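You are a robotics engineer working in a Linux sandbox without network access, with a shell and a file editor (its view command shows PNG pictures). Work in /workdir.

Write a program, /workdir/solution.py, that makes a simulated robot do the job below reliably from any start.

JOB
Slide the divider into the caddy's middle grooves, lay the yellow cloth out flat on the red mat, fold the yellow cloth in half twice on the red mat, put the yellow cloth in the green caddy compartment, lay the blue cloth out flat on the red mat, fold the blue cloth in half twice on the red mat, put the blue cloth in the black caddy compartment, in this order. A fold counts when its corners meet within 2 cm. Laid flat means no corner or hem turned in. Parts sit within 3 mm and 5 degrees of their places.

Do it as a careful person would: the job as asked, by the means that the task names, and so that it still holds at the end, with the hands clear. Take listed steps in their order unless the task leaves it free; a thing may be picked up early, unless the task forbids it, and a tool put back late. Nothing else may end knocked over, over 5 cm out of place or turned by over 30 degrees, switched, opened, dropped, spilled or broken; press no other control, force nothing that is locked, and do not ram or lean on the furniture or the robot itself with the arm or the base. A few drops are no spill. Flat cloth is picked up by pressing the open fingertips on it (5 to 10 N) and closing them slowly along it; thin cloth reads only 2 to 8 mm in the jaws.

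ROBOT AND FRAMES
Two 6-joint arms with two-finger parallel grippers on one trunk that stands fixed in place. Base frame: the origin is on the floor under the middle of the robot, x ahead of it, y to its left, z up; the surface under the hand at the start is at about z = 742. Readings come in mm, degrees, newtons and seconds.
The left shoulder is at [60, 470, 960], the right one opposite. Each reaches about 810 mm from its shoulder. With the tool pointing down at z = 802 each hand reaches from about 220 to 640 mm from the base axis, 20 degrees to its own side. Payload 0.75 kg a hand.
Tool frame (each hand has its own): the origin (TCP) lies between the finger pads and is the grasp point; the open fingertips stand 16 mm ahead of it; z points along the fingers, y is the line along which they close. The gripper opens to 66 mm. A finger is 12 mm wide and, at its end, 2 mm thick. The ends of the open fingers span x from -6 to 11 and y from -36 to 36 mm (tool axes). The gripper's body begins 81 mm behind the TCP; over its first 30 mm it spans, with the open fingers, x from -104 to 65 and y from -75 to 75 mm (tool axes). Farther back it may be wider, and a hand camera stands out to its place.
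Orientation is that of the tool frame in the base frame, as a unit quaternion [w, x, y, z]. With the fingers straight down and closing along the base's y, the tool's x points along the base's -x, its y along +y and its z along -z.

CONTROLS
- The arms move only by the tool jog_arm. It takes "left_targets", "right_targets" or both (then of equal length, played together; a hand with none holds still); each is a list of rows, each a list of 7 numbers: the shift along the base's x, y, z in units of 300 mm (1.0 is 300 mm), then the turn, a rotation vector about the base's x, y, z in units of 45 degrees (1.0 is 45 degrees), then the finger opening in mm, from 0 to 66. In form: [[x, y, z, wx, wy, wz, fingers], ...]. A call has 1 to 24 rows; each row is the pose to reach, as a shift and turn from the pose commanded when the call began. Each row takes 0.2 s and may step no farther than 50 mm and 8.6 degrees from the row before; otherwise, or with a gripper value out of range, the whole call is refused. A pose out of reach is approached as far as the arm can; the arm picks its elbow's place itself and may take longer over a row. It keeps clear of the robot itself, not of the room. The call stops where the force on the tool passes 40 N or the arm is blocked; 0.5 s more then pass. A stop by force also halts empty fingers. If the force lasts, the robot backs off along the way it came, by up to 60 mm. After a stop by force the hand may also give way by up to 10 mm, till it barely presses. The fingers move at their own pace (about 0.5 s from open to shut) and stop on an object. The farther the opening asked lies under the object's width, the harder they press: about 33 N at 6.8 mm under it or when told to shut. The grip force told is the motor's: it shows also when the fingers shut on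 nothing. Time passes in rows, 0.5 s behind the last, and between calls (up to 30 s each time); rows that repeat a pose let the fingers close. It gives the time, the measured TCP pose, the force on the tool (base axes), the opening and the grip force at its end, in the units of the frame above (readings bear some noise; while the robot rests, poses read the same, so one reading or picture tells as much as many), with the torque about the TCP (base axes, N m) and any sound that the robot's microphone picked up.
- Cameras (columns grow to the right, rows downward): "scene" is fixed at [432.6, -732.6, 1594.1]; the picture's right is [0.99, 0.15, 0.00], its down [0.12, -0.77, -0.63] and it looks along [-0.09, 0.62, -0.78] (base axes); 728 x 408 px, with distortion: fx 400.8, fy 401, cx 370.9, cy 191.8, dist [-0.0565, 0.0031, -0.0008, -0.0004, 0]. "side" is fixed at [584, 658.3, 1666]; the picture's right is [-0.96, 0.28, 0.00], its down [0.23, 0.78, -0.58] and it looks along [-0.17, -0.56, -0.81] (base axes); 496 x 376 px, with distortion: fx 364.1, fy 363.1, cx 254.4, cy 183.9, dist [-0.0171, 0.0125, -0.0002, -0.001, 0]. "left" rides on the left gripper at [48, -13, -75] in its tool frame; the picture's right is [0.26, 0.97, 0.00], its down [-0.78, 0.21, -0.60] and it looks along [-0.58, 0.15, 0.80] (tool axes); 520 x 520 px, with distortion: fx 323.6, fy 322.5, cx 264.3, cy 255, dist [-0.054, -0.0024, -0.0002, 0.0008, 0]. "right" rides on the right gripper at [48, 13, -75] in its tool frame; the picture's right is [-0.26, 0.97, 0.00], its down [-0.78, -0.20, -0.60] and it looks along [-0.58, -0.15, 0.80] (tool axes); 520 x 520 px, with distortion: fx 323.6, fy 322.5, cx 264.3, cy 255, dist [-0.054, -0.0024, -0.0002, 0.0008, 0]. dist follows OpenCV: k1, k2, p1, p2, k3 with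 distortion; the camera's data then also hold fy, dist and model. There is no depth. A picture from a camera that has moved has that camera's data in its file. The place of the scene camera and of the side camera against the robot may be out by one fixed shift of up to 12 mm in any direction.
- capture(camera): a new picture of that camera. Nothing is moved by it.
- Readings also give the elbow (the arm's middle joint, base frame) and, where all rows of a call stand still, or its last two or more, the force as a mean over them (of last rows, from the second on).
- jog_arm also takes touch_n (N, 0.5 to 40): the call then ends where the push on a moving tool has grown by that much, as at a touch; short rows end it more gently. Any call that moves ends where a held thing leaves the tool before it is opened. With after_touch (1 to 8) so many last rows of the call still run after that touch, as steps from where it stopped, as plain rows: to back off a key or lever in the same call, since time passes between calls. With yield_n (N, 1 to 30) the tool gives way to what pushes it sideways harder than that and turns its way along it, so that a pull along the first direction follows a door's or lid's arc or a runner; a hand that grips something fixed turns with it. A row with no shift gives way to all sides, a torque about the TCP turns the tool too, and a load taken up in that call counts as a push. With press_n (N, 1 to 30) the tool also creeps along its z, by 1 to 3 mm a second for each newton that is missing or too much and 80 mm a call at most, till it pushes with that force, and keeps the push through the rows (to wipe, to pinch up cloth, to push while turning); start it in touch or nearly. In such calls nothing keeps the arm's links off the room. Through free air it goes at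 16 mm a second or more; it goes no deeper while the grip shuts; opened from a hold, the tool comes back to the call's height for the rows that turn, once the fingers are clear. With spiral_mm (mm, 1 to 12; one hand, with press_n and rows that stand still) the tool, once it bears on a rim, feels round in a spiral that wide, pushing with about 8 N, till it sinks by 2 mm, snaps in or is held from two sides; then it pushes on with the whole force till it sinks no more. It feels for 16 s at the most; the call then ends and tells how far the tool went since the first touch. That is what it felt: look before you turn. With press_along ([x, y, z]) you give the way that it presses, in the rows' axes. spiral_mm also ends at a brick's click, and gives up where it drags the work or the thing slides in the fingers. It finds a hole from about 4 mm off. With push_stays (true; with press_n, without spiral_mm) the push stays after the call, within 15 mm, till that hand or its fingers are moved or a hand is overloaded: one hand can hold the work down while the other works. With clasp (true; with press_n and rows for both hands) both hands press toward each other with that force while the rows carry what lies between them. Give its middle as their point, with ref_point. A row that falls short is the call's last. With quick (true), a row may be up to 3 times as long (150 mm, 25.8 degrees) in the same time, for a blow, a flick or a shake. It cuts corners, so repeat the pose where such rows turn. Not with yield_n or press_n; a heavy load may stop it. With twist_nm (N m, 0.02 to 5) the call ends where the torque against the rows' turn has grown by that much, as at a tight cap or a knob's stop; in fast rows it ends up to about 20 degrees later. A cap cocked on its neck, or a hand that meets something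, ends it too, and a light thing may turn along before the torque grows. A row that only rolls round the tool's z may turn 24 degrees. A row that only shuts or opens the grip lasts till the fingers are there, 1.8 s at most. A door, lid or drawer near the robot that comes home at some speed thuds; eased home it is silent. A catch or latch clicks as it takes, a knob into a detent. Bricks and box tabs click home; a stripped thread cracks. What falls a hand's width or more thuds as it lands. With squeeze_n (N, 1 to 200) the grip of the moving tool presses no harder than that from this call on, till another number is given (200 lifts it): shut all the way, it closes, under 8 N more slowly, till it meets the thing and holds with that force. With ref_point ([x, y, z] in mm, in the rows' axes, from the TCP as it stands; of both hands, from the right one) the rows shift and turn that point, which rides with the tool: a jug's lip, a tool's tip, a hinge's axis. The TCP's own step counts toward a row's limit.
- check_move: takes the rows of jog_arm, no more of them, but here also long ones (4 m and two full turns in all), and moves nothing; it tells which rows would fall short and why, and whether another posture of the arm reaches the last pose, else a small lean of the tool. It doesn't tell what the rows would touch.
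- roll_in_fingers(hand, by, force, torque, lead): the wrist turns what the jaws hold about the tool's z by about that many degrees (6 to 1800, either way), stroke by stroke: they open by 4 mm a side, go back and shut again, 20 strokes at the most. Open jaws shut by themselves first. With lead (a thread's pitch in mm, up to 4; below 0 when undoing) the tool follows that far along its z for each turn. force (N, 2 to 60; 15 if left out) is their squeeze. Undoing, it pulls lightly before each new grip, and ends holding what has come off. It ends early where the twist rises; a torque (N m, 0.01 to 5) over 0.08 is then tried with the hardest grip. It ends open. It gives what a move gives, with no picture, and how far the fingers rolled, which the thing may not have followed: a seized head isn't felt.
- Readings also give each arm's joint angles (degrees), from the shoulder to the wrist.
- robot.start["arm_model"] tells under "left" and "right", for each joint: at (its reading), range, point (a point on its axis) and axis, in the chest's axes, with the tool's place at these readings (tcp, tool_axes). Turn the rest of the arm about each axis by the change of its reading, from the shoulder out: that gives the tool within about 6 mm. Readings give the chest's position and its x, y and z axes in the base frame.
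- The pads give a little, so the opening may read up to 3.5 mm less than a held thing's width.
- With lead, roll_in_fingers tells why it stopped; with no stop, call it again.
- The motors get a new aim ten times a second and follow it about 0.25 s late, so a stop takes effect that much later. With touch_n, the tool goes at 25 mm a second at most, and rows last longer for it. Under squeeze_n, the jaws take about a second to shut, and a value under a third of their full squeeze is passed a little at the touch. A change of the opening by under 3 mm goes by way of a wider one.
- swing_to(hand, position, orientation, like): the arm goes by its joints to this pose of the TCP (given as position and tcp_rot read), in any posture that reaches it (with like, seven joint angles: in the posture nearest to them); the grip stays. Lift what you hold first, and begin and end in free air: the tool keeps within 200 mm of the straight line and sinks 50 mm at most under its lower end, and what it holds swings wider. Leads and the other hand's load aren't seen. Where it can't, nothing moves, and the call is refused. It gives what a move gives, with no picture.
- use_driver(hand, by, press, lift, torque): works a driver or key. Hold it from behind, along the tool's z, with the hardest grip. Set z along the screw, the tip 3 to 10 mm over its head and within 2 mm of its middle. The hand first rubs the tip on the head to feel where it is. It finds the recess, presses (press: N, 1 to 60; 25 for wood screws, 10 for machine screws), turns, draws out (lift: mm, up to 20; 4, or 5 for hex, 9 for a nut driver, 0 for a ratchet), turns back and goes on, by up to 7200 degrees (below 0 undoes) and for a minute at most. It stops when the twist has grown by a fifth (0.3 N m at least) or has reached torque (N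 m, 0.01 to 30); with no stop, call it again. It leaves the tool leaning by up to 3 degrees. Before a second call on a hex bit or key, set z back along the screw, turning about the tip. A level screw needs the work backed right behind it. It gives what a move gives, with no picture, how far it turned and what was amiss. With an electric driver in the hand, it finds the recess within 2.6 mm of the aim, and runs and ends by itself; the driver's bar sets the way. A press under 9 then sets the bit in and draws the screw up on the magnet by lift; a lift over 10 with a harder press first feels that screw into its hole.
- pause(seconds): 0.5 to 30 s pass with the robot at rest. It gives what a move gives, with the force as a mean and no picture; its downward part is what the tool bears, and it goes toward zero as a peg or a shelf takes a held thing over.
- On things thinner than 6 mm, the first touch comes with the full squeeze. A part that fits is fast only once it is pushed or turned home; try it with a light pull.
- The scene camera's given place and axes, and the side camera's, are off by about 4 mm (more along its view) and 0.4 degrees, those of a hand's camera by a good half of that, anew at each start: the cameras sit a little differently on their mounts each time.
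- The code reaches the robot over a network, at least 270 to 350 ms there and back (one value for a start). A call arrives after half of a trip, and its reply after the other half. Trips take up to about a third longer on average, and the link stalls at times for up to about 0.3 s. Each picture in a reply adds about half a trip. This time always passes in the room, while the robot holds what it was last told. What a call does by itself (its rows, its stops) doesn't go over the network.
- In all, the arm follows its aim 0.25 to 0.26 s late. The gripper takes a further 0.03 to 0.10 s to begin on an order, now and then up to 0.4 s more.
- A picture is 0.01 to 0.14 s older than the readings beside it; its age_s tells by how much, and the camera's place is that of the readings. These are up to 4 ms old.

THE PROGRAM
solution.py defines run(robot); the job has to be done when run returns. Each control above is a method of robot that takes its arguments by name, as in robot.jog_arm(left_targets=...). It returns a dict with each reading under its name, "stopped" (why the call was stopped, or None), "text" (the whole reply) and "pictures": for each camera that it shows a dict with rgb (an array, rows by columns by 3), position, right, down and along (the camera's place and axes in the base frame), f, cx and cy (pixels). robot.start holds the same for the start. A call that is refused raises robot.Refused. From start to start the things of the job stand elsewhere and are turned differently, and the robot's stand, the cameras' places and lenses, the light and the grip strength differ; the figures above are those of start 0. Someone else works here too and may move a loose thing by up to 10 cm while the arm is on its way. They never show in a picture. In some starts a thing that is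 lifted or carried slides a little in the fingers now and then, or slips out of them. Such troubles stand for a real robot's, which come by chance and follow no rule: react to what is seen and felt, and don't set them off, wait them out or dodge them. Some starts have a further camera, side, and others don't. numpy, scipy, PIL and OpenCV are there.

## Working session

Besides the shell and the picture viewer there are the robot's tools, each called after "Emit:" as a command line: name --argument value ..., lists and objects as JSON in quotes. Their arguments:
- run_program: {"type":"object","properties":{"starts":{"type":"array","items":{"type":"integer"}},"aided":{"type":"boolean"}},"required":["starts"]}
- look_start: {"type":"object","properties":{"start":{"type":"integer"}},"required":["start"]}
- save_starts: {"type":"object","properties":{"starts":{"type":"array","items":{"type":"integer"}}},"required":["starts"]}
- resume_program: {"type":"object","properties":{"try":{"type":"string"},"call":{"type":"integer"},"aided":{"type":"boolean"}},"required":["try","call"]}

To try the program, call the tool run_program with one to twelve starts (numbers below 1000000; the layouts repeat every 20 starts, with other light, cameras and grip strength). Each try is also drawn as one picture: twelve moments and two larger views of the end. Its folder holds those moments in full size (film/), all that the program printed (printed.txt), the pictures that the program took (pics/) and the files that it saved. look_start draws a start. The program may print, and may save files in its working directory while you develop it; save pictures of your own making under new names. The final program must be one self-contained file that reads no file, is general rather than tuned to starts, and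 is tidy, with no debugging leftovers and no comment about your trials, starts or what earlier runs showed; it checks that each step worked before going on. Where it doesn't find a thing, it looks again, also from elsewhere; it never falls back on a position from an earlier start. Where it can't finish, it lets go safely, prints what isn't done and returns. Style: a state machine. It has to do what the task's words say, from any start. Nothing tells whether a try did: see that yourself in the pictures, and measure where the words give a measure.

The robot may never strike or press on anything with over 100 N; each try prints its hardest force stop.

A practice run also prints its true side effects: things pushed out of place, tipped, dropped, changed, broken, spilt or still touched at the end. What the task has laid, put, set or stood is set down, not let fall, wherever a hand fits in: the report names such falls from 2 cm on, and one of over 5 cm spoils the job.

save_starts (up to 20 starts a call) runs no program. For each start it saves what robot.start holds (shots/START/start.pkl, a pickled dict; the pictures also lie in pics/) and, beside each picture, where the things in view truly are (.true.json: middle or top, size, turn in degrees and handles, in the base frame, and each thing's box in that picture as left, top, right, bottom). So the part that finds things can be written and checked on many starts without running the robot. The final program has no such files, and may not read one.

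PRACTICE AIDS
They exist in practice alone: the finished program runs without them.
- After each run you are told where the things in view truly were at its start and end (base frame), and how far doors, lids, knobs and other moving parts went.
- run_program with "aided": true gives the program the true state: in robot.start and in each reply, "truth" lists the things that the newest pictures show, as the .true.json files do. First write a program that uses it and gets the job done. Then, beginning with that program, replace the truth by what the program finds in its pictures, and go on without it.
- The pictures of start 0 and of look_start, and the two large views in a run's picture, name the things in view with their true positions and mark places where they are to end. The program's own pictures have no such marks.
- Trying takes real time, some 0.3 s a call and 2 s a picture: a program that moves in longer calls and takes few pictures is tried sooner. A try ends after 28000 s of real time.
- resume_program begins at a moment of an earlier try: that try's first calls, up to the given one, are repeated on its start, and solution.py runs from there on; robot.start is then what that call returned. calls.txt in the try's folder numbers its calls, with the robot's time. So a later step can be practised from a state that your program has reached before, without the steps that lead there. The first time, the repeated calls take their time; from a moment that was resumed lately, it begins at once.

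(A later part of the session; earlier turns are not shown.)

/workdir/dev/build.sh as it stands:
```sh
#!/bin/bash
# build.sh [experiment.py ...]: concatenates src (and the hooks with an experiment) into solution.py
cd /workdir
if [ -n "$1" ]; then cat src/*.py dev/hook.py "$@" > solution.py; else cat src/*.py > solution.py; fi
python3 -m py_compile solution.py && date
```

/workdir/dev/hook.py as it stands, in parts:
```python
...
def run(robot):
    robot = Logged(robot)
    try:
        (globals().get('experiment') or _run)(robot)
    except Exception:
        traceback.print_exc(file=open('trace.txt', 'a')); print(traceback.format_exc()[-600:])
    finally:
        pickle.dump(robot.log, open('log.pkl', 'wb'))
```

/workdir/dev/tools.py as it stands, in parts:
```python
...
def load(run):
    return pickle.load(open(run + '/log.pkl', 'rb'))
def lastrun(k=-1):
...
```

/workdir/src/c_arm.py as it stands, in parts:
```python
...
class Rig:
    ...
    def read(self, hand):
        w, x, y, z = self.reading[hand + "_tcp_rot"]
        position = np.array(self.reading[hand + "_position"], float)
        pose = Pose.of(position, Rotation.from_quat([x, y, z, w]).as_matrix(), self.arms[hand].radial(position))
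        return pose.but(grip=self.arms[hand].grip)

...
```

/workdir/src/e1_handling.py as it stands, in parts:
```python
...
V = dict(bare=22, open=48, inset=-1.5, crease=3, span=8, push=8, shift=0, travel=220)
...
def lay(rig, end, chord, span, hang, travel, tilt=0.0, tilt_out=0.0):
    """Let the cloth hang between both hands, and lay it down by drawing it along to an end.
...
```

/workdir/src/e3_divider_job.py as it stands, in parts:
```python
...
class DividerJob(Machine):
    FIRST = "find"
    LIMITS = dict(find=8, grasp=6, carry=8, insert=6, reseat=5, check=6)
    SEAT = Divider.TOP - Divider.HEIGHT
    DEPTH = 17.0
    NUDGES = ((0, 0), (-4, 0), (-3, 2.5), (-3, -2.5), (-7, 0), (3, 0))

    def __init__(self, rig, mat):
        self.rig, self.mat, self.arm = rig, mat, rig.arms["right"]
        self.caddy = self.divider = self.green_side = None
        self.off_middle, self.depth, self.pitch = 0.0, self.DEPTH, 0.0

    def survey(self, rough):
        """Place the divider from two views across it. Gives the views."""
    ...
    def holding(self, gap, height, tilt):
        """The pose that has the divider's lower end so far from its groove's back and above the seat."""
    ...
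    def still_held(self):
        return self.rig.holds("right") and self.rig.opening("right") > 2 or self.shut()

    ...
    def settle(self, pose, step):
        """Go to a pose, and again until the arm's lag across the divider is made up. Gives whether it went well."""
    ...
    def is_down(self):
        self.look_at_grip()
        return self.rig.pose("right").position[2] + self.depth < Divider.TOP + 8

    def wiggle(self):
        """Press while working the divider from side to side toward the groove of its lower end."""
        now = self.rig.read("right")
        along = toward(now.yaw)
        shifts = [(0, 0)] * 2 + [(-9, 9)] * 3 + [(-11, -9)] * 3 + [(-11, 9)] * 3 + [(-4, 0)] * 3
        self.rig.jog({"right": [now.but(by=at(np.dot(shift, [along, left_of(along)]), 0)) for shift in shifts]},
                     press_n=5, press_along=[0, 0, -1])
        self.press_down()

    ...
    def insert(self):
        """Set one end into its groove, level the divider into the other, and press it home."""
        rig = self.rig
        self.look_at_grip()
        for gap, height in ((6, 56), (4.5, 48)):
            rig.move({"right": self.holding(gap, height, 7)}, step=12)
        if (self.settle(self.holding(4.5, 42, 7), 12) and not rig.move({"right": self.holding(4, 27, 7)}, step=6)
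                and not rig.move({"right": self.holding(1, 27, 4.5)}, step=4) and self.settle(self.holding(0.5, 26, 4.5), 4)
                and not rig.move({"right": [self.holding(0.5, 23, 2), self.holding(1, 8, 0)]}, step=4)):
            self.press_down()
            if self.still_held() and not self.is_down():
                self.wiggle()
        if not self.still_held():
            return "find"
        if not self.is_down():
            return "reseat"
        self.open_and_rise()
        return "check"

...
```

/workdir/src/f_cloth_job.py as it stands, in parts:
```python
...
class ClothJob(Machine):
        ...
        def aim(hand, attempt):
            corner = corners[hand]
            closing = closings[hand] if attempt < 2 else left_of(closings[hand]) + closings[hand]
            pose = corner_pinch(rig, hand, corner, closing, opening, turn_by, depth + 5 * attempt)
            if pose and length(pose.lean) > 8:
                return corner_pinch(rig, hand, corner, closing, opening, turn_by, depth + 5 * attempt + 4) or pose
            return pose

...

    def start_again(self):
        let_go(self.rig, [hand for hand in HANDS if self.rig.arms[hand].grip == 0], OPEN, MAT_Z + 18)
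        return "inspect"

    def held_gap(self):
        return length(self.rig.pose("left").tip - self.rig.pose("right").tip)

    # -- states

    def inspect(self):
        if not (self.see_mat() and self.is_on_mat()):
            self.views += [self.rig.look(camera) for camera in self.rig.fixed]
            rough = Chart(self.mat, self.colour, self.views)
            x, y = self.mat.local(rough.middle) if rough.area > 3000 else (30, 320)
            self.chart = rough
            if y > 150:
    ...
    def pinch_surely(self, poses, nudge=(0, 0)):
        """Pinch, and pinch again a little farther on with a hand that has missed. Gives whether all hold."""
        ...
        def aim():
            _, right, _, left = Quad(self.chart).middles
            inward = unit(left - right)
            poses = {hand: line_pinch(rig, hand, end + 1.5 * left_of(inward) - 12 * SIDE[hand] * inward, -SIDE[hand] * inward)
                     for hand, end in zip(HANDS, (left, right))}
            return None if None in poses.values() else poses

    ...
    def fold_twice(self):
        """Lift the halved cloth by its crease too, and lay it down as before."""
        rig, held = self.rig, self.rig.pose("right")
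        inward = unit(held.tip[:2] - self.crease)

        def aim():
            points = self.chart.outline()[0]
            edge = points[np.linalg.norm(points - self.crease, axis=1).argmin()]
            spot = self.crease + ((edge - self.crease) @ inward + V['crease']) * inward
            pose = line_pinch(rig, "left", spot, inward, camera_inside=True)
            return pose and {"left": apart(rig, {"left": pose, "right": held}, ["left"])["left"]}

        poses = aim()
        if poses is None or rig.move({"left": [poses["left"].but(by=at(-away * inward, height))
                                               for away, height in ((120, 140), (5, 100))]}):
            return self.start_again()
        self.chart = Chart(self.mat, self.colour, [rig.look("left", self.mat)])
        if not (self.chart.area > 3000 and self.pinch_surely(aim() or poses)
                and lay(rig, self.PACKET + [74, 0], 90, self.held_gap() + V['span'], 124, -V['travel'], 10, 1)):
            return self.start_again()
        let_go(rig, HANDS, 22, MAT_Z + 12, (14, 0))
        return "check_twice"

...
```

View /workdir/pics/o.png

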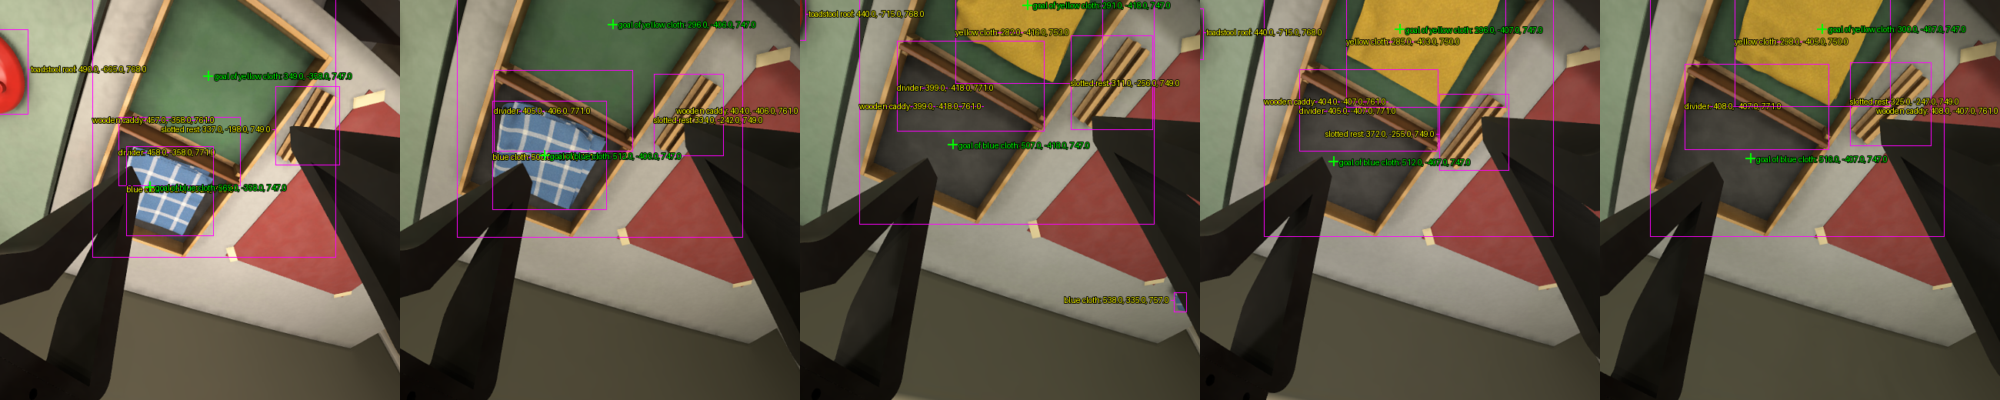

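```bash
cd /workdir/runs; for k in 182 205 200; do echo "--- $k"; grep calibrated 028_start$k/trace.txt | cut -c1-260; grep -E "d:(insert|find)[0-9]" 028_start$k/trace.txt | grep -v "find_mat" | sed 's/d://; s/ | r / /; s/lean/l/' | cut -c1-175 | grep -vE "see_caddy|survey"; done
```

```text
--- 182
calibrated [408.2   8.9] [-0.3  0.   0.2  1.5 -0.5  0.9  7.2  6.3  1.   0.7  1.4 -2.8 -0.3 -0.2 -0. ] [-0.2  0.   0.1 -0.6 -1.   0.   2.3 10.8  0.7  1.4  0.2 -3.3  0.2 -0.  -0. ] {'scene': None, 'side': array([-0.5,  7.6, -3.1, -0.2, -0. , -0. ])}
#20 find1  t=21.1 n1   tip[ 297.4 -188.3 1069.9] aim[ 297.9 -187.8 1069.2] yaw62 l[ 1. -2.] F[3. 3. 2.] o65.9 g0
== find1 -> grasp t=35 real=75  
#42 insert1  t=56.6 n2   tip[ 412.9 -396.1  831.9] aim[ 412.1 -397.2  828.9] yaw90 l[0. 7.] F[1. 0. 1.] o5.1 g26
#43 insert1  t=57.6 n1   tip[ 412.  -398.7  821.1] aim[ 412.1 -398.7  820.9] yaw90 l[0. 7.] F[1. 2. 1.] o5.1 g26
#44 insert1 settle t=58.9 n1   tip[ 410.3 -398.8  813.5] aim[ 412.1 -398.7  814.9] yaw90 l[-0.  7.] F[-1.  0.  2.] o5.1 g26
#45 insert1 settle t=60.1 n1   tip[ 410.  -399.   812.4] aim[ 412.1 -398.7  814.9] yaw90 l[-1.  7.] F[-2.  0.  1.] o5.1 g26
#46 insert1 settle t=61.2 n1   tip[ 410.6 -399.2  812.3] aim[ 412.1 -398.7  814.9] yaw90 l[-0.  7.] F[-1.  0. -2.] o5.1 g26
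#47 insert1 settle t=62.2 n1   tip[ 411.8 -399.7  812.4] aim[ 412.1 -398.7  814.9] yaw90 l[-0.  7.] F[ 2.  0. -4.] o5.1 g26
#48 insert1  t=63.7 n3   tip[ 417.  -399.9  808.4] aim[ 412.1 -399.2  799.9] yaw90 l[1. 7.] F[-0. -0.  4.] o5.1 g26
#49 insert1  t=65.3 n4   tip[ 414.9 -400.9  797.5] aim[ 412.1 -401.1  795.8] yaw90 l[1. 5.] F[2. 0. 4.] o5.1 g26
#50 insert1 settle t=66.3 n1   tip[ 412.6 -402.3  794.4] aim[ 412.1 -401.6  794.8] yaw90 l[0. 4.] F[ 0. -0.  3.] o5.1 g26
#51 insert1  t=68.6 n7   tip[ 412.3 -400.8  775.4] aim[ 412.1 -399.5  769.2] yaw89 l[0. 0.] F[-5. -2. 21.] o5.1 g26
#52 insert1 press_down t=71.4 n10   tip[ 411.6 -400.5  775.2] aim[ 412.3 -400.8  775.4] yaw89 l[-0.  0.] F[-1. -1.  9.] o4.8 g26
#54 insert1 wiggle t=75.7 n14   tip[ 405.  -405.5  774.6] aim[ 411.6 -404.5  775.2] yaw89 l[-1.  0.] F[-9. -2. 15.] o4.8 g26
#55 insert1 wiggle.press_down t=78.6 n10   tip[ 405.4 -405.2  774.7] aim[ 405.  -405.5  774.6] yaw89 l[-1.  0.] F[-6. -2. 10.] o4.8 g26
== insert1 -> reseat t=79 real=148  
#73 insert2  t=113.1 n2   tip[ 399.9 -408.6  830.1] aim[ 405.  -408.6  833.3] yaw90 l[-1.  6.] F[-4. -0. -0.] o5.0 g26
#74 insert2  t=114.1 n1   tip[ 404.7 -408.7  824.7] aim[ 405.  -410.1  825.3] yaw90 l[-0.  6.] F[-5.  0.  1.] o5.0 g26
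#75 insert2 settle t=115.2 n1   tip[ 409.  -410.4  821.1] aim[ 405.  -410.1  819.3] yaw90 l[0. 6.] F[-2.  2.  2.] o5.0 g27
#76 insert2 settle t=116.2 n1   tip[ 406.9 -411.9  819.6] aim[ 405.  -410.1  819.3] yaw90 l[0. 6.] F[2. 0. 0.] o5.0 g26
#77 insert2 settle t=117.3 n1   tip[ 404.3 -411.5  818.4] aim[ 405.  -410.1  819.3] yaw90 l[-0.  6.] F[ 2. -0.  1.] o5.0 g26
#78 insert2  t=118.7 n3   tip[ 406.5 -411.   807.2] aim[ 405.  -410.6  804.3] yaw90 l[0. 6.] F[ 0. -0.  4.] o5.0 g26
#79 insert2  t=120.0 n2   tip[ 405.3 -410.2  800.3] aim[ 405.  -412.2  800.3] yaw90 l[0. 4.] F[1. 0. 4.] o5.0 g26
#80 insert2 settle t=121.0 n1   tip[ 405.  -410.8  800. ] aim[ 405.  -412.7  799.3] yaw90 l[0. 4.] F[0. 1. 4.] o5.0 g26
#81 insert2  t=123.3 n7   tip[ 403.1 -413.9  779.1] aim[ 405.  -410.3  773.9] yaw90 l[-1. -1.] F[-7. -2. 21.] o5.1 g26
#82 insert2 press_down t=126.1 n10   tip[ 403.  -413.5  779.1] aim[ 403.1 -413.9  779.1] yaw90 l[-1. -1.] F[-1. -0.  5.] o4.8 g26
#84 insert2 wiggle t=130.3 n14   tip[ 400.5 -419.7  778.9] aim[ 403.  -417.5  779.1] yaw90 l[-1. -1.] F[-7. -2. 11.] o4.9 g26
#85 insert2 wiggle.press_down t=133.1 n10   tip[ 401.  -419.2  778.8] aim[ 400.5 -419.7  778.9] yaw90 l[-1. -1.] F[-5. -3.  9.] o4.9 g26
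== insert2 -> reseat t=133 real=246  
#99 insert3  t=158.0 n2   tip[ 402.3 -406.5  824.1] aim[ 402.5 -407.2  824.5] yaw90 l[0. 7.] F[1. 1. 2.] o4.9 g26
#100 insert3  t=159.1 n1   tip[ 400.9 -407.4  815.4] aim[ 402.5 -408.7  816.5] yaw90 l[-1.  7.] F[-0.  1.  3.] o4.9 g26
#101 insert3 settle t=160.2 n1   tip[ 403.5 -409.5  811.4] aim[ 402.5 -408.7  810.5] yaw90 l[-0.  6.] F[0. 1. 2.] o4.9 g26
#102 insert3  t=161.7 n3   tip[ 404.2 -409.9  795.7] aim[ 402.5 -409.2  795.5] yaw90 l[0. 6.] F[2. 1. 2.] o4.9 g26
#103 insert3  t=163.0 n2   tip[ 402.2 -411.2  790.9] aim[ 402.5 -411.2  791.5] yaw91 l[0. 4.] F[-2.  1.  1.] o4.9 g26
#104 insert3 settle t=164.0 n1   tip[ 401.  -411.7  790.4] aim[ 402.5 -411.7  790.5] yaw91 l[-0.  4.] F[-2. -0.  1.] o4.9 g26
#105 insert3 settle t=165.0 n1   tip[ 400.4 -413.1  789.5] aim[ 402.5 -411.7  790.5] yaw90 l[-0.  4.] F[-4.  1.  1.] o4.9 g26
#106 insert3 settle t=166.1 n1   tip[ 401.1 -412.6  789.1] aim[ 402.5 -411.7  790.5] yaw90 l[-0.  4.] F[-4.  0.  2.] o4.9 g26
#107 insert3 settle t=167.2 n1   tip[ 401.5 -411.5  789.6] aim[ 402.5 -411.7  790.5] yaw90 l[-1.  4.] F[-4. -1.  0.] o4.9 g26
#108 insert3  t=169.4 n7   tip[ 406.6 -411.7  768.8] aim[ 402.5 -410.   765.1] yaw90 l[ 1. -0.] F[-1. -1.  3.] o4.9 g26
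#109 insert3 press_down t=172.3 n10   tip[ 407.3 -411.5  757. ] aim[ 406.6 -411.7  768.8] yaw90 l[ 1. -0.] F[ 0. -1.  6.] o4.9 g25
#112 insert3 open_and_rise t=175.5 n2   tip[ 405.4 -412.5  756.9] aim[ 407.3 -411.6  757. ] yaw90 l[ 1. -0.] F[-1. -1.  2.] o36.2 g0
#113 insert3 open_and_rise.lift t=177.6 n6   tip[ 408.2 -412.1  826.5] aim[ 412.2 -411.4  834.8] yaw90 l[-1. -1.] F[ 0. -0. -3.] o36.2 g0
== insert3 -> check t=178 real=316  
--- 205
calibrated [385.4  -1.6] [  0.4   0.3  -0.4  -0.3  -0.4   2.9 -21.1  -2.9  -0.5  -1.7  -1.1   0.8  -0.1  -0.    0. ] [ -0.4   0.1  -0.1   1.6   0.2   0.1 -12.3  -3.4   0.1  -1.5  -2.2  -0.3   0.2   0.    0. ] {'scene': array([-0.8,  0.8, -1.5,  0. , -0.1,  0. 
#20 find1  t=21.2 n1   tip[ 276.7 -200.8 1069. ] aim[ 277.1 -200.7 1068.5] yaw62 l[ 0. -2.] F[ 2.  0. -1.] o65.8 g0
== find1 -> find t=28 real=66  
#26 find2  t=31.8 n1   tip[ 389.  -419.6 1043.6] aim[ 389.5 -419.1 1044.8] yaw89 l[ -2. -14.] F[6. 2. 3.] o65.8 g0
== find2 -> grasp t=46 real=94  
#48 insert1  t=68.3 n2   tip[ 392.3 -407.4  831.3] aim[ 390.8 -407.7  829. ] yaw91 l[0. 7.] F[2. 0. 2.] o5.0 g25
#49 insert1  t=69.5 n1   tip[ 390.4 -409.4  820.4] aim[ 390.8 -409.2  821. ] yaw90 l[-0.  7.] F[1. 0. 3.] o5.0 g25
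#50 insert1 settle t=70.5 n1   tip[ 391.6 -410.1  815.7] aim[ 390.8 -409.2  815. ] yaw90 l[0. 7.] F[2. 1. 2.] o5.0 g25
#51 insert1  t=72.0 n3   tip[ 391.6 -409.8  799.1] aim[ 390.8 -409.7  800. ] yaw90 l[-0.  7.] F[2. 1. 2.] o5.0 g25
#52 insert1  t=73.0 n1   tip[ 390.9 -411.8  796.1] aim[ 390.9 -411.6  795.9] yaw91 l[0. 5.] F[ 1. -1.  2.] o5.0 g25
#53 insert1 settle t=74.1 n1   tip[ 390.3 -411.8  794.4] aim[ 390.9 -412.1  794.9] yaw91 l[0. 4.] F[0. 0. 2.] o5.0 g25
#54 insert1  t=76.4 n7   tip[ 391.3 -410.2  776. ] aim[ 390.9 -410.   769.3] yaw90 l[ 0. -0.] F[-7. -1. 20.] o5.2 g25
#55 insert1 press_down t=79.2 n10   tip[ 391.2 -410.1  776. ] aim[ 391.3 -410.2  776. ] yaw91 l[-0. -0.] F[-2. -1.  8.] o5.0 g25
#57 insert1 wiggle t=83.4 n14   tip[ 386.2 -417.1  774.9] aim[ 391.4 -414.1  776. ] yaw90 l[-1. -0.] F[-10.  -3.  15.] o5.1 g25
#58 insert1 wiggle.press_down t=86.2 n10   tip[ 386.6 -417.   775.1] aim[ 386.2 -417.1  774.9] yaw90 l[-1. -0.] F[-6. -2.  7.] o5.0 g25
== insert1 -> reseat t=86 real=164  
#76 insert2  t=121.2 n2   tip[ 382.  -418.6  825.6] aim[ 385.2 -419.3  826.1] yaw90 l[-1.  7.] F[-1.  1.  3.] o5.1 g25
#77 insert2  t=122.2 n1   tip[ 385.8 -420.3  819.3] aim[ 385.2 -420.8  818.1] yaw90 l[0. 7.] F[1. 2. 2.] o5.1 g26
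#78 insert2 settle t=123.3 n1   tip[ 385.2 -421.8  812.1] aim[ 385.2 -420.8  812.1] yaw90 l[0. 7.] F[1. 1. 3.] o5.1 g25
#79 insert2  t=124.7 n3   tip[ 386.3 -420.7  798.9] aim[ 385.2 -421.3  797.2] yaw90 l[-0.  7.] F[1. 2. 3.] o5.1 g25
#80 insert2  t=126.0 n2   tip[ 385.1 -422.9  792.2] aim[ 385.2 -423.2  793. ] yaw91 l[-0.  4.] F[2. 1. 3.] o5.1 g25
#81 insert2 settle t=127.0 n1   tip[ 384.7 -423.3  791.6] aim[ 385.2 -423.7  792. ] yaw91 l[-0.  4.] F[0. 1. 4.] o5.1 g25
#82 insert2  t=129.2 n7   tip[ 385.6 -424.9  766.4] aim[ 385.2 -421.9  766.5] yaw90 l[ 0. -0.] F[2. 1. 2.] o5.1 g24
#83 insert2 press_down t=132.1 n10   tip[ 386.4 -425.   759.1] aim[ 385.6 -424.9  766.4] yaw90 l[ 0. -1.] F[-1. -1.  8.] o5.1 g25
#86 insert2 open_and_rise t=135.4 n2   tip[ 385.7 -425.   758.4] aim[ 386.3 -425.   759.1] yaw90 l[ 0. -1.] F[ 0. -1.  2.] o36.1 g0
#87 insert2 open_and_rise.lift t=137.6 n6   tip[ 384.5 -425.2  825.3] aim[ 392.5 -424.1  836.3] yaw90 l[-2. -1.] F[-1.  1. -4.] o36.1 g0
== insert2 -> check t=138 real=258  
--- 200
calibrated [460.9  46.7] [ 0.1  0.1 -0.7 -0.9 -0.1 -2.6  9.2 -1.5 -0.1  1.5  0.2 -0.3  0.2 -0.2 -0. ] [ 0.6 -0.2  0.4 -1.9  0.6  0.9 13.6 -2.   0.3  2.6 -2.2 -1.  -0.   0.1  0. ] {'scene': array([ 0. , -1.8, -0. ,  0.1, -0. ,  0. ]), 'side': array([ 3.4, -1.1,
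#20 find1  t=22.8 n1   tip[ 353.2 -150.3 1069.1] aim[ 354.6 -149.  1068.9] yaw62 l[ 1. -1.] F[ 2.  2. -1.] o66.1 g0
== find1 -> grasp t=37 real=82  
#42 insert1  t=59.1 n2   tip[ 466.2 -360.6  828.4] aim[ 465.6 -361.1  827.8] yaw90 l[0. 7.] F[-0.  1.  3.] o4.7 g32
#43 insert1  t=60.1 n1   tip[ 465.  -362.5  819.8] aim[ 465.6 -362.6  819.8] yaw90 l[-0.  6.] F[0. 0. 2.] o4.7 g33
#44 insert1 settle t=61.1 n1   tip[ 465.  -363.   812.9] aim[ 465.6 -362.5  813.8] yaw90 l[-0.  6.] F[2. 1. 2.] o4.7 g32
#45 insert1  t=62.6 n3   tip[ 465.4 -362.6  798.9] aim[ 465.6 -363.   798.8] yaw90 l[-0.  6.] F[2. 1. 2.] o4.7 g32
#46 insert1  t=64.0 n2   tip[ 464.1 -364.2  793.3] aim[ 465.6 -365.   794.8] yaw90 l[-0.  4.] F[-4.  1.  2.] o4.7 g32
#47 insert1 settle t=65.0 n1   tip[ 464.2 -365.7  793. ] aim[ 465.6 -365.5  793.8] yaw90 l[-0.  4.] F[-3. -0.  1.] o4.7 g31
#48 insert1 settle t=66.1 n1   tip[ 463.8 -366.2  792.9] aim[ 465.6 -365.5  793.8] yaw90 l[-0.  4.] F[-6. -0.  0.] o4.7 g32
#49 insert1 settle t=67.1 n1   tip[ 464.9 -365.8  792.9] aim[ 465.6 -365.5  793.8] yaw90 l[-0.  4.] F[-4. -1.  2.] o4.7 g32
#50 insert1  t=69.5 n7   tip[ 466.  -366.3  769.7] aim[ 465.6 -363.5  768.3] yaw90 l[ 0. -1.] F[-6. -2.  2.] o4.7 g32
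#51 insert1 press_down t=72.4 n10   tip[ 467.5 -366.   761.2] aim[ 466.  -366.3  769.7] yaw90 l[ 0. -1.] F[-5. -1.  7.] o4.7 g32
#54 insert1 open_and_rise t=74.8 n2   tip[ 467.6 -365.4  760.1] aim[ 467.3 -365.9  761.1] yaw90 l[ 0. -1.] F[-3.  0.  2.] o35.8 g0
#55 insert1 open_and_rise.lift t=76.9 n6   tip[ 470.9 -365.   825.2] aim[ 474.2 -363.6  837.9] yaw90 l[-1. -1.] F[-0. -0. -3.] o35.8 g0
== insert1 -> check t=77 real=153  
```

```bash
cd /workdir; python3 - <<'E'
p='src/e3_divider_job.py'; s=open(p).read()
a=s.index('    def wiggle'); b=s.index('    # -- states')
s=s[:a]+s[b:]
s=s.replace("""            if self.still_held() and not self.is_down():
                self.wiggle()
""","")
s=s.replace("self.holding(1, 27, 4.5)}, step=4) and self.settle(self.holding(0.5, 26, 4.5), 4)","self.holding(-1.5, 27, 4.5)}, step=4) and self.settle(self.holding(-2.5, 26, 4.5), 4)")
s=s.replace("[self.holding(0.5, 23, 2), self.holding(1, 8, 0)]","[self.holding(-2.5, 23, 2), self.holding(-1, 8, 0)]")
s=s.replace("NUDGES = ((0, 0), (-4, 0), (-3, 2.5), (-3, -2.5), (-7, 0), (3, 0))","NUDGES = ((0, 0), (-2.5, 0), (-1, 2.5), (-1, -2.5), (-5, 0), (3, 0))")
open(p,'w').write(s)

p='src/f_cloth_job.py'; s=open(p).read()
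s=s.replace("for away, height in ((120, 140), (5, 100))","for away, height in ((120, 140), (44, 100))")
s=s.replace("""self.chart.area > 3000 and self.pinch_surely(aim() or poses)
                and lay(rig, self.PACKET""","""self.chart.area > 3000 and self.pinch_surely(aim() or poses, 3 * inward)
                and lay(rig, self.PACKET""")
open(p,'w').write(s)

p='dev/hook.py'; s=open(p).read()
s=s.replace("        pickle.dump(robot.log, open('log.pkl', 'wb'))","""        for e in robot.log:
            if e[2].get('pictures'):
                e[2]['pictures'] = {c: dict(p, rgb=None, jpg=cv2.imencode('.jpg', np.ascontiguousarray(np.asarray(p['rgb'])[:, :, ::-1]), [cv2.IMWRITE_JPEG_QUALITY, 97, cv2.IMWRITE_JPEG_SAMPLING_FACTOR, cv2.IMWRITE_JPEG_SAMPLING_FACTOR_444])[1]) for c, p in e[2]['pictures'].items()}
        pickle.dump(robot.log, open('log.pkl', 'wb'))""")
open(p,'w').write(s)
p='dev/tools.py'; s=open(p).read()
s=s.replace("    return pickle.load(open(run + '/log.pkl', 'rb'))","""    log = pickle.load(open(run + '/log.pkl', 'rb'))
    for e in log:
        for p in (e[2].get('pictures') or {}).values():
            if p.get('jpg') is not None: p['rgb'] = cv2.imdecode(p['jpg'], 1)[:, :, ::-1]
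    return log""")
open(p,'w').write(s)
s=open('dev/e23.py').read()
import re
s=re.sub(r"V.update\(bare=.*", "V.update(bare=22, open=48, shift=[0, 4, 8][k % 3], crease=[5, 8][k % 2], span=[10, 20][(k // 3 + k // 6) % 2]); self.note = (V['shift'], V['crease'], V['span'])", s)
open('dev/e23.py','w').write(s)
for k in range(12): print(k,[0,4,8][k%3],[5,8][k%2],[10,20][(k//3+k//6)%2])
E
python3 - <<'E'
import pickle
L=pickle.load(open(__import__('glob').glob('/workdir/runs/026*/log.pkl')[0],'rb'))
print([(e[0], list((e[2].get('pictures') or {}).keys())) for e in L[:12]])
E
dev/build.sh dev/e23.py; cd dev; G='Error|MOVE|REACH|fold_twice1 ->|stowed1 ->' timeout 500 python3 fake_states.py 1 2>&1 | cut -c1-170; ls -la /tmp/fake_start1/log.pkl
```

```text
0 0 5 10
1 4 8 10
2 8 5 10
3 0 8 20
4 4 5 20
5 8 8 20
6 0 5 20
7 4 8 20
8 8 5 20
9 0 8 10
10 4 5 10
11 8 8 10
[('cap', ['scene']), ('cap', ['side']), ('jog_arm', []), ('cap', ['left']), ('cap', ['right']), ('jog_arm', []), ('cap', ['left']), ('cap', ['right']), ('jog_arm', []), ('cap', ['left']), ('cap', ['right']), ('jog_arm', [])]
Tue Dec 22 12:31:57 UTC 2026
== y:fold_twice1 -> check_twice t=283 real=4  
== y:check_stowed1 -> fetch t=331 real=5 34.6k [190 179 189 179] b[1 1 1 1] 
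== y:check_stowed1 -> done t=338 real=5  
The job is done.

-rw-r--r-- 1 agent agent 10030048 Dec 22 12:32 /tmp/fake_start1/log.pkl
```

Emit:
run_program --starts '[182,205,210,211,212,213,214,215,216,219,220,221]' --aided true

```text
start 182: the program ran to its end; ended at 423 s after 214 calls; force stops 0; side effects: none; picture: runs/029_start182/film.png
truly, at the start (base frame, mm): divider middle [328.0, -243.0, 770.0], turned 5.0 degrees; yellow cloth middle [319.0, 320.0, 761.0]; red mat top [400.0, 0.0, 742.0], turned -90.0 degrees; green caddy compartment top [297.0, -405.0, 747.0], turned -90.0 degrees; blue cloth middle [538.0, 335.0, 757.0]; black caddy compartment top [513.0, -405.0, 747.0], turned -90.0 degrees; slotted rest middle [328.0, -243.0, 749.0], turned 5.0 degrees; wooden caddy middle [405.0, -405.0, 761.0], turned -90.0 degrees
truly, at the end (base frame, mm): divider middle [404.0, -413.0, 771.0], turned 90.0 degrees; yellow cloth middle [424.0, 4.0, 746.0]; red mat top [400.0, 0.0, 742.0], turned -90.0 degrees; green caddy compartment top [296.0, -413.0, 747.0], turned -90.0 degrees; blue cloth middle [538.0, 335.0, 757.0]; black caddy compartment top [512.0, -413.0, 747.0], turned -90.0 degrees; wooden caddy middle [404.0, -413.0, 761.0], turned -90.0 degrees; slotted rest middle [328.0, -242.0, 749.0], turned 5.0 degrees; battery tea light middle [270.0, -660.0, 758.0], turned -90.0 degrees; toadstool roof middle [440.0, -715.0, 768.0], turned -90.0 degrees
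Not done: laying out, folding and stowing the yellow cloth

start 205: the program ran to its end; ended at 424 s after 214 calls; force stops 0; side effects: none; picture: runs/029_start205/film.png
truly, at the start (base frame, mm): divider middle [311.0, -255.0, 770.0], turned 1.0 degrees; yellow cloth middle [319.0, 320.0, 761.0]; red mat top [400.0, 0.0, 742.0], turned -90.0 degrees; green caddy compartment top [297.0, -405.0, 747.0], turned -90.0 degrees; blue cloth middle [538.0, 335.0, 757.0]; black caddy compartment top [513.0, -405.0, 747.0], turned -90.0 degrees; slotted rest middle [311.0, -255.0, 749.0], turned 1.0 degrees; wooden caddy middle [405.0, -405.0, 761.0], turned -90.0 degrees
truly, at the end (base frame, mm): divider middle [404.0, -410.0, 771.0], turned 90.0 degrees; yellow cloth middle [445.0, 12.0, 746.0]; red mat top [400.0, 0.0, 742.0], turned -90.0 degrees; green caddy compartment top [296.0, -410.0, 747.0], turned -90.0 degrees; blue cloth middle [538.0, 335.0, 757.0]; black caddy compartment top [512.0, -410.0, 747.0], turned -90.0 degrees; wooden caddy middle [404.0, -410.0, 761.0], turned -90.0 degrees; slotted rest middle [311.0, -256.0, 749.0], turned 1.0 degrees; battery tea light middle [270.0, -660.0, 758.0], turned -90.0 degrees
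Not done: laying out, folding and stowing the yellow cloth

start 210: the program ran to its end; ended at 498 s after 242 calls; force stops 0; side effects: none; picture: runs/029_start210/film.png
truly, at the start (base frame, mm): divider middle [356.0, -254.0, 770.0], turned -8.0 degrees; yellow cloth middle [319.0, 320.0, 761.0]; red mat top [400.0, 0.0, 742.0], turned -90.0 degrees; green caddy compartment top [297.0, -405.0, 747.0], turned -90.0 degrees; blue cloth middle [538.0, 335.0, 757.0]; black caddy compartment top [513.0, -405.0, 747.0], turned -90.0 degrees; slotted rest middle [356.0, -254.0, 749.0], turned -8.0 degrees
truly, at the end (base frame, mm): divider middle [404.0, -411.0, 771.0], turned 90.0 degrees; yellow cloth middle [319.0, 319.0, 761.0]; red mat top [400.0, 0.0, 742.0], turned -90.0 degrees; green caddy compartment top [296.0, -411.0, 747.0], turned -90.0 degrees; blue cloth middle [499.0, -372.0, 762.0]; black caddy compartment top [512.0, -412.0, 747.0], turned -90.0 degrees; wooden caddy middle [404.0, -411.0, 761.0], turned -90.0 degrees; slotted rest middle [355.0, -255.0, 749.0], turned -8.0 degrees; battery tea light middle [270.0, -660.0, 758.0], turned -90.0 degrees; toadstool roof middle [440.0, -715.0, 768.0], turned -90.0 degrees
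The job is done.

start 211: the program ran to its end; ended at 421 s after 201 calls; force stops 0; side effects: none; picture: runs/029_start211/film.png
truly, at the start (base frame, mm): divider middle [333.0, -190.0, 770.0], turned 1.0 degrees; yellow cloth middle [369.0, 370.0, 761.0]; red mat top [450.0, 50.0, 742.0], turned -90.0 degrees; green caddy compartment top [347.0, -355.0, 747.0], turned -90.0 degrees; blue cloth middle [588.0, 385.0, 757.0]; black caddy compartment top [563.0, -355.0, 747.0], turned -90.0 degrees; slotted rest middle [333.0, -190.0, 749.0], turned 1.0 degrees; wooden caddy middle [455.0, -355.0, 761.0], turned -90.0 degrees
truly, at the end (base frame, mm): divider middle [458.0, -362.0, 771.0], turned 90.0 degrees; yellow cloth middle [369.0, 369.0, 761.0]; red mat top [450.0, 50.0, 742.0], turned -90.0 degrees; green caddy compartment top [349.0, -363.0, 747.0], turned -90.0 degrees; blue cloth middle [430.0, 6.0, 746.0]; black caddy compartment top [565.0, -362.0, 747.0], turned -90.0 degrees; wooden caddy middle [457.0, -363.0, 761.0], turned -90.0 degrees; slotted rest middle [332.0, -192.0, 749.0], turned 1.0 degrees; battery tea light middle [320.0, -610.0, 758.0], turned -90.0 degrees; house wall middle [320.0, -705.0, 771.0], turned -90.0 degrees; toadstool roof middle [490.0, -665.0, 768.0], turned -90.0 degrees
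Not done: laying out, folding and stowing the blue cloth

start 212: the program ran to its end; ended at 511 s after 260 calls; force stops 0; side effects: none; picture: runs/029_start212/film.png
truly, at the start (base frame, mm): divider middle [296.0, -251.0, 770.0], turned 8.0 degrees; yellow cloth middle [319.0, 320.0, 761.0]; red mat top [400.0, 0.0, 742.0], turned -90.0 degrees; green caddy compartment top [297.0, -405.0, 747.0], turned -90.0 degrees; blue cloth middle [538.0, 335.0, 757.0]; black caddy compartment top [513.0, -405.0, 747.0], turned -90.0 degrees; slotted rest middle [296.0, -251.0, 749.0], turned 8.0 degrees; wooden caddy middle [405.0, -405.0, 761.0], turned -90.0 degrees
truly, at the end (base frame, mm): divider middle [406.0, -412.0, 771.0], turned 90.0 degrees; yellow cloth middle [320.0, 318.0, 761.0]; red mat top [400.0, 0.0, 742.0], turned -90.0 degrees; green caddy compartment top [297.0, -411.0, 747.0], turned -90.0 degrees; blue cloth middle [425.0, 12.0, 747.0]; black caddy compartment top [513.0, -412.0, 747.0], turned -90.0 degrees; wooden caddy middle [405.0, -411.0, 761.0], turned -90.0 degrees; slotted rest middle [296.0, -253.0, 749.0], turned 8.0 degrees; toadstool roof middle [440.0, -715.0, 768.0], turned -90.0 degrees
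Not done: laying out, folding and stowing the blue cloth

start 213: the program ran to its end; ended at 428 s after 207 calls; force stops 0; side effects: none; picture: runs/029_start213/film.png
truly, at the start (base frame, mm): divider middle [336.0, -243.0, 770.0], turned 5.0 degrees; yellow cloth middle [369.0, 320.0, 761.0]; red mat top [450.0, 0.0, 742.0], turned -90.0 degrees; green caddy compartment top [347.0, -405.0, 747.0], turned -90.0 degrees; blue cloth middle [588.0, 335.0, 757.0]; black caddy compartment top [563.0, -405.0, 747.0], turned -90.0 degrees; slotted rest middle [336.0, -243.0, 749.0], turned 5.0 degrees; wooden caddy middle [455.0, -405.0, 761.0], turned -90.0 degrees
truly, at the end (base frame, mm): divider middle [457.0, -411.0, 771.0], turned 90.0 degrees; yellow cloth middle [370.0, 319.0, 761.0]; red mat top [450.0, 0.0, 742.0], turned -90.0 degrees; green caddy compartment top [349.0, -410.0, 747.0], turned -90.0 degrees; blue cloth middle [562.0, -108.0, 755.0]; black caddy compartment top [565.0, -410.0, 747.0], turned -90.0 degrees; wooden caddy middle [457.0, -410.0, 761.0], turned -90.0 degrees; slotted rest middle [336.0, -244.0, 749.0], turned 5.0 degrees; battery tea light middle [320.0, -660.0, 758.0], turned -90.0 degrees
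Not done: laying out, folding and stowing the blue cloth

start 214: the program ran to its end; ended at 437 s after 221 calls; force stops 0; side effects: none; picture: runs/029_start214/film.png
truly, at the start (base frame, mm): divider middle [423.0, -242.0, 770.0], turned -3.0 degrees; yellow cloth middle [319.0, 320.0, 761.0]; red mat top [400.0, 0.0, 742.0], turned -90.0 degrees; green caddy compartment top [297.0, -405.0, 747.0], turned -90.0 degrees; blue cloth middle [538.0, 335.0, 757.0]; black caddy compartment top [513.0, -405.0, 747.0], turned -90.0 degrees; slotted rest middle [423.0, -242.0, 749.0], turned -3.0 degrees; wooden caddy middle [405.0, -405.0, 761.0], turned -90.0 degrees
truly, at the end (base frame, mm): divider middle [407.0, -413.0, 771.0], turned 90.0 degrees; yellow cloth middle [319.0, 319.0, 761.0]; red mat top [400.0, 0.0, 742.0], turned -90.0 degrees; green caddy compartment top [299.0, -413.0, 747.0], turned -90.0 degrees; blue cloth middle [580.0, -74.0, 755.0]; black caddy compartment top [515.0, -413.0, 747.0], turned -90.0 degrees; wooden caddy middle [407.0, -413.0, 761.0], turned -90.0 degrees; slotted rest middle [423.0, -243.0, 749.0], turned -3.0 degrees; battery tea light middle [270.0, -660.0, 758.0], turned -90.0 degrees
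Not done: laying out, folding and stowing the blue cloth

start 215: the program ran to its end; ended at 504 s after 251 calls; force stops 0; side effects: none; picture: runs/029_start215/film.png
truly, at the start (base frame, mm): divider middle [369.0, -237.0, 770.0], turned 0.0 degrees; yellow cloth middle [319.0, 320.0, 761.0]; red mat top [400.0, 0.0, 742.0], turned -90.0 degrees; green caddy compartment top [297.0, -405.0, 747.0], turned -90.0 degrees; blue cloth middle [538.0, 335.0, 757.0]; black caddy compartment top [513.0, -405.0, 747.0], turned -90.0 degrees; slotted rest middle [369.0, -237.0, 749.0], turned 0.0 degrees; wooden caddy middle [405.0, -405.0, 761.0], turned -90.0 degrees
truly, at the end (base frame, mm): divider middle [409.0, -421.0, 771.0], turned 90.0 degrees; yellow cloth middle [320.0, 319.0, 761.0]; red mat top [400.0, 0.0, 742.0], turned -90.0 degrees; green caddy compartment top [300.0, -421.0, 747.0], turned -90.0 degrees; blue cloth middle [411.0, -10.0, 750.0]; black caddy compartment top [516.0, -420.0, 747.0], turned -90.0 degrees; wooden caddy middle [408.0, -421.0, 761.0], turned -90.0 degrees; slotted rest middle [369.0, -241.0, 749.0], turned 0.0 degrees; battery tea light middle [270.0, -660.0, 758.0], turned -90.0 degrees
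Not done: laying out, folding and stowing the blue cloth

start 216: the program ran to its end; ended at 449 s after 206 calls; force stops 0; side effects: none; picture: runs/029_start216/film.png
truly, at the start (base frame, mm): divider middle [321.0, -254.0, 770.0], turned 9.0 degrees; yellow cloth middle [319.0, 320.0, 761.0]; red mat top [400.0, 0.0, 742.0], turned -90.0 degrees; green caddy compartment top [297.0, -405.0, 747.0], turned -90.0 degrees; blue cloth middle [538.0, 335.0, 757.0]; black caddy compartment top [513.0, -405.0, 747.0], turned -90.0 degrees; slotted rest middle [321.0, -254.0, 749.0], turned 9.0 degrees; wooden caddy middle [405.0, -405.0, 761.0], turned -90.0 degrees
truly, at the end (base frame, mm): divider middle [406.0, -412.0, 771.0], turned 90.0 degrees; yellow cloth middle [319.0, 26.0, 747.0]; red mat top [400.0, 0.0, 742.0], turned -90.0 degrees; green caddy compartment top [297.0, -411.0, 747.0], turned -90.0 degrees; blue cloth middle [538.0, 335.0, 757.0]; black caddy compartment top [513.0, -411.0, 747.0], turned -90.0 degrees; wooden caddy middle [405.0, -411.0, 761.0], turned -90.0 degrees; slotted rest middle [321.0, -254.0, 749.0], turned 9.0 degrees; battery tea light middle [270.0, -660.0, 758.0], turned -90.0 degrees
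Not done: laying out, folding and stowing the yellow cloth

start 219: the program ran to its end; ended at 466 s after 230 calls; force stops 0; side effects: none; picture: runs/029_start219/film.png
truly, at the start (base frame, mm): divider middle [347.0, -206.0, 770.0], turned 0.0 degrees; yellow cloth middle [369.0, 370.0, 761.0]; red mat top [450.0, 50.0, 742.0], turned -90.0 degrees; green caddy compartment top [347.0, -355.0, 747.0], turned -90.0 degrees; blue cloth middle [588.0, 385.0, 757.0]; black caddy compartment top [563.0, -355.0, 747.0], turned -90.0 degrees; slotted rest middle [347.0, -206.0, 749.0], turned 0.0 degrees
truly, at the end (base frame, mm): divider middle [457.0, -359.0, 771.0], turned 90.0 degrees; yellow cloth middle [340.0, -360.0, 751.0]; red mat top [450.0, 50.0, 742.0], turned -90.0 degrees; green caddy compartment top [348.0, -359.0, 747.0], turned -90.0 degrees; blue cloth middle [588.0, 385.0, 757.0]; black caddy compartment top [564.0, -360.0, 747.0], turned -90.0 degrees; wooden caddy middle [456.0, -360.0, 761.0], turned -90.0 degrees; slotted rest middle [346.0, -207.0, 749.0], turned 0.0 degrees; battery tea light middle [320.0, -610.0, 758.0], turned -90.0 degrees; house wall middle [320.0, -705.0, 771.0], turned -90.0 degrees; toadstool roof middle [490.0, -665.0, 768.0], turned -90.0 degrees
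The job is done.

start 220: the program ran to its end; ended at 507 s after 255 calls; force stops 0; side effects: none; picture: runs/029_start220/film.png
truly, at the start (base frame, mm): divider middle [337.0, -197.0, 770.0], turned 7.0 degrees; yellow cloth middle [369.0, 370.0, 761.0]; red mat top [450.0, 50.0, 742.0], turned -90.0 degrees; green caddy compartment top [347.0, -355.0, 747.0], turned -90.0 degrees; blue cloth middle [588.0, 385.0, 757.0]; black caddy compartment top [563.0, -355.0, 747.0], turned -90.0 degrees; slotted rest middle [337.0, -197.0, 749.0], turned 7.0 degrees; wooden caddy middle [455.0, -355.0, 761.0], turned -90.0 degrees
truly, at the end (base frame, mm): divider middle [454.0, -371.0, 771.0], turned 89.0 degrees; yellow cloth middle [335.0, -367.0, 750.0]; red mat top [450.0, 50.0, 742.0], turned -90.0 degrees; green caddy compartment top [346.0, -370.0, 747.0], turned -91.0 degrees; blue cloth middle [588.0, 385.0, 757.0]; black caddy compartment top [562.0, -372.0, 747.0], turned -91.0 degrees; wooden caddy middle [454.0, -371.0, 761.0], turned -91.0 degrees; slotted rest middle [337.0, -198.0, 749.0], turned 7.0 degrees; battery tea light middle [320.0, -610.0, 758.0], turned -90.0 degrees; house wall middle [320.0, -705.0, 771.0], turned -90.0 degrees; toadstool roof middle [490.0, -665.0, 768.0], turned -90.0 degrees
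The job is done.

start 221: the program ran to its end; ended at 455 s after 222 calls; force stops 0; side effects: none; picture: runs/029_start221/film.png
truly, at the start (base frame, mm): divider middle [334.0, -242.0, 770.0], turned 2.0 degrees; yellow cloth middle [319.0, 320.0, 761.0]; red mat top [400.0, 0.0, 742.0], turned -90.0 degrees; green caddy compartment top [297.0, -405.0, 747.0], turned -90.0 degrees; blue cloth middle [538.0, 335.0, 757.0]; black caddy compartment top [513.0, -405.0, 747.0], turned -90.0 degrees; slotted rest middle [334.0, -242.0, 749.0], turned 2.0 degrees; wooden caddy middle [405.0, -405.0, 761.0], turned -90.0 degrees
truly, at the end (base frame, mm): divider middle [403.0, -411.0, 771.0], turned 89.0 degrees; yellow cloth middle [344.0, 21.0, 746.0]; red mat top [400.0, 0.0, 742.0], turned -90.0 degrees; green caddy compartment top [294.0, -410.0, 747.0], turned -91.0 degrees; blue cloth middle [538.0, 335.0, 757.0]; black caddy compartment top [510.0, -412.0, 747.0], turned -91.0 degrees; wooden caddy middle [402.0, -411.0, 761.0], turned -91.0 degrees; slotted rest middle [333.0, -245.0, 749.0], turned 2.0 degrees; battery tea light middle [270.0, -660.0, 758.0], turned -90.0 degrees; toadstool roof middle [440.0, -715.0, 768.0], turned -90.0 degrees
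Not done: laying out, folding and stowing the yellow cloth
```

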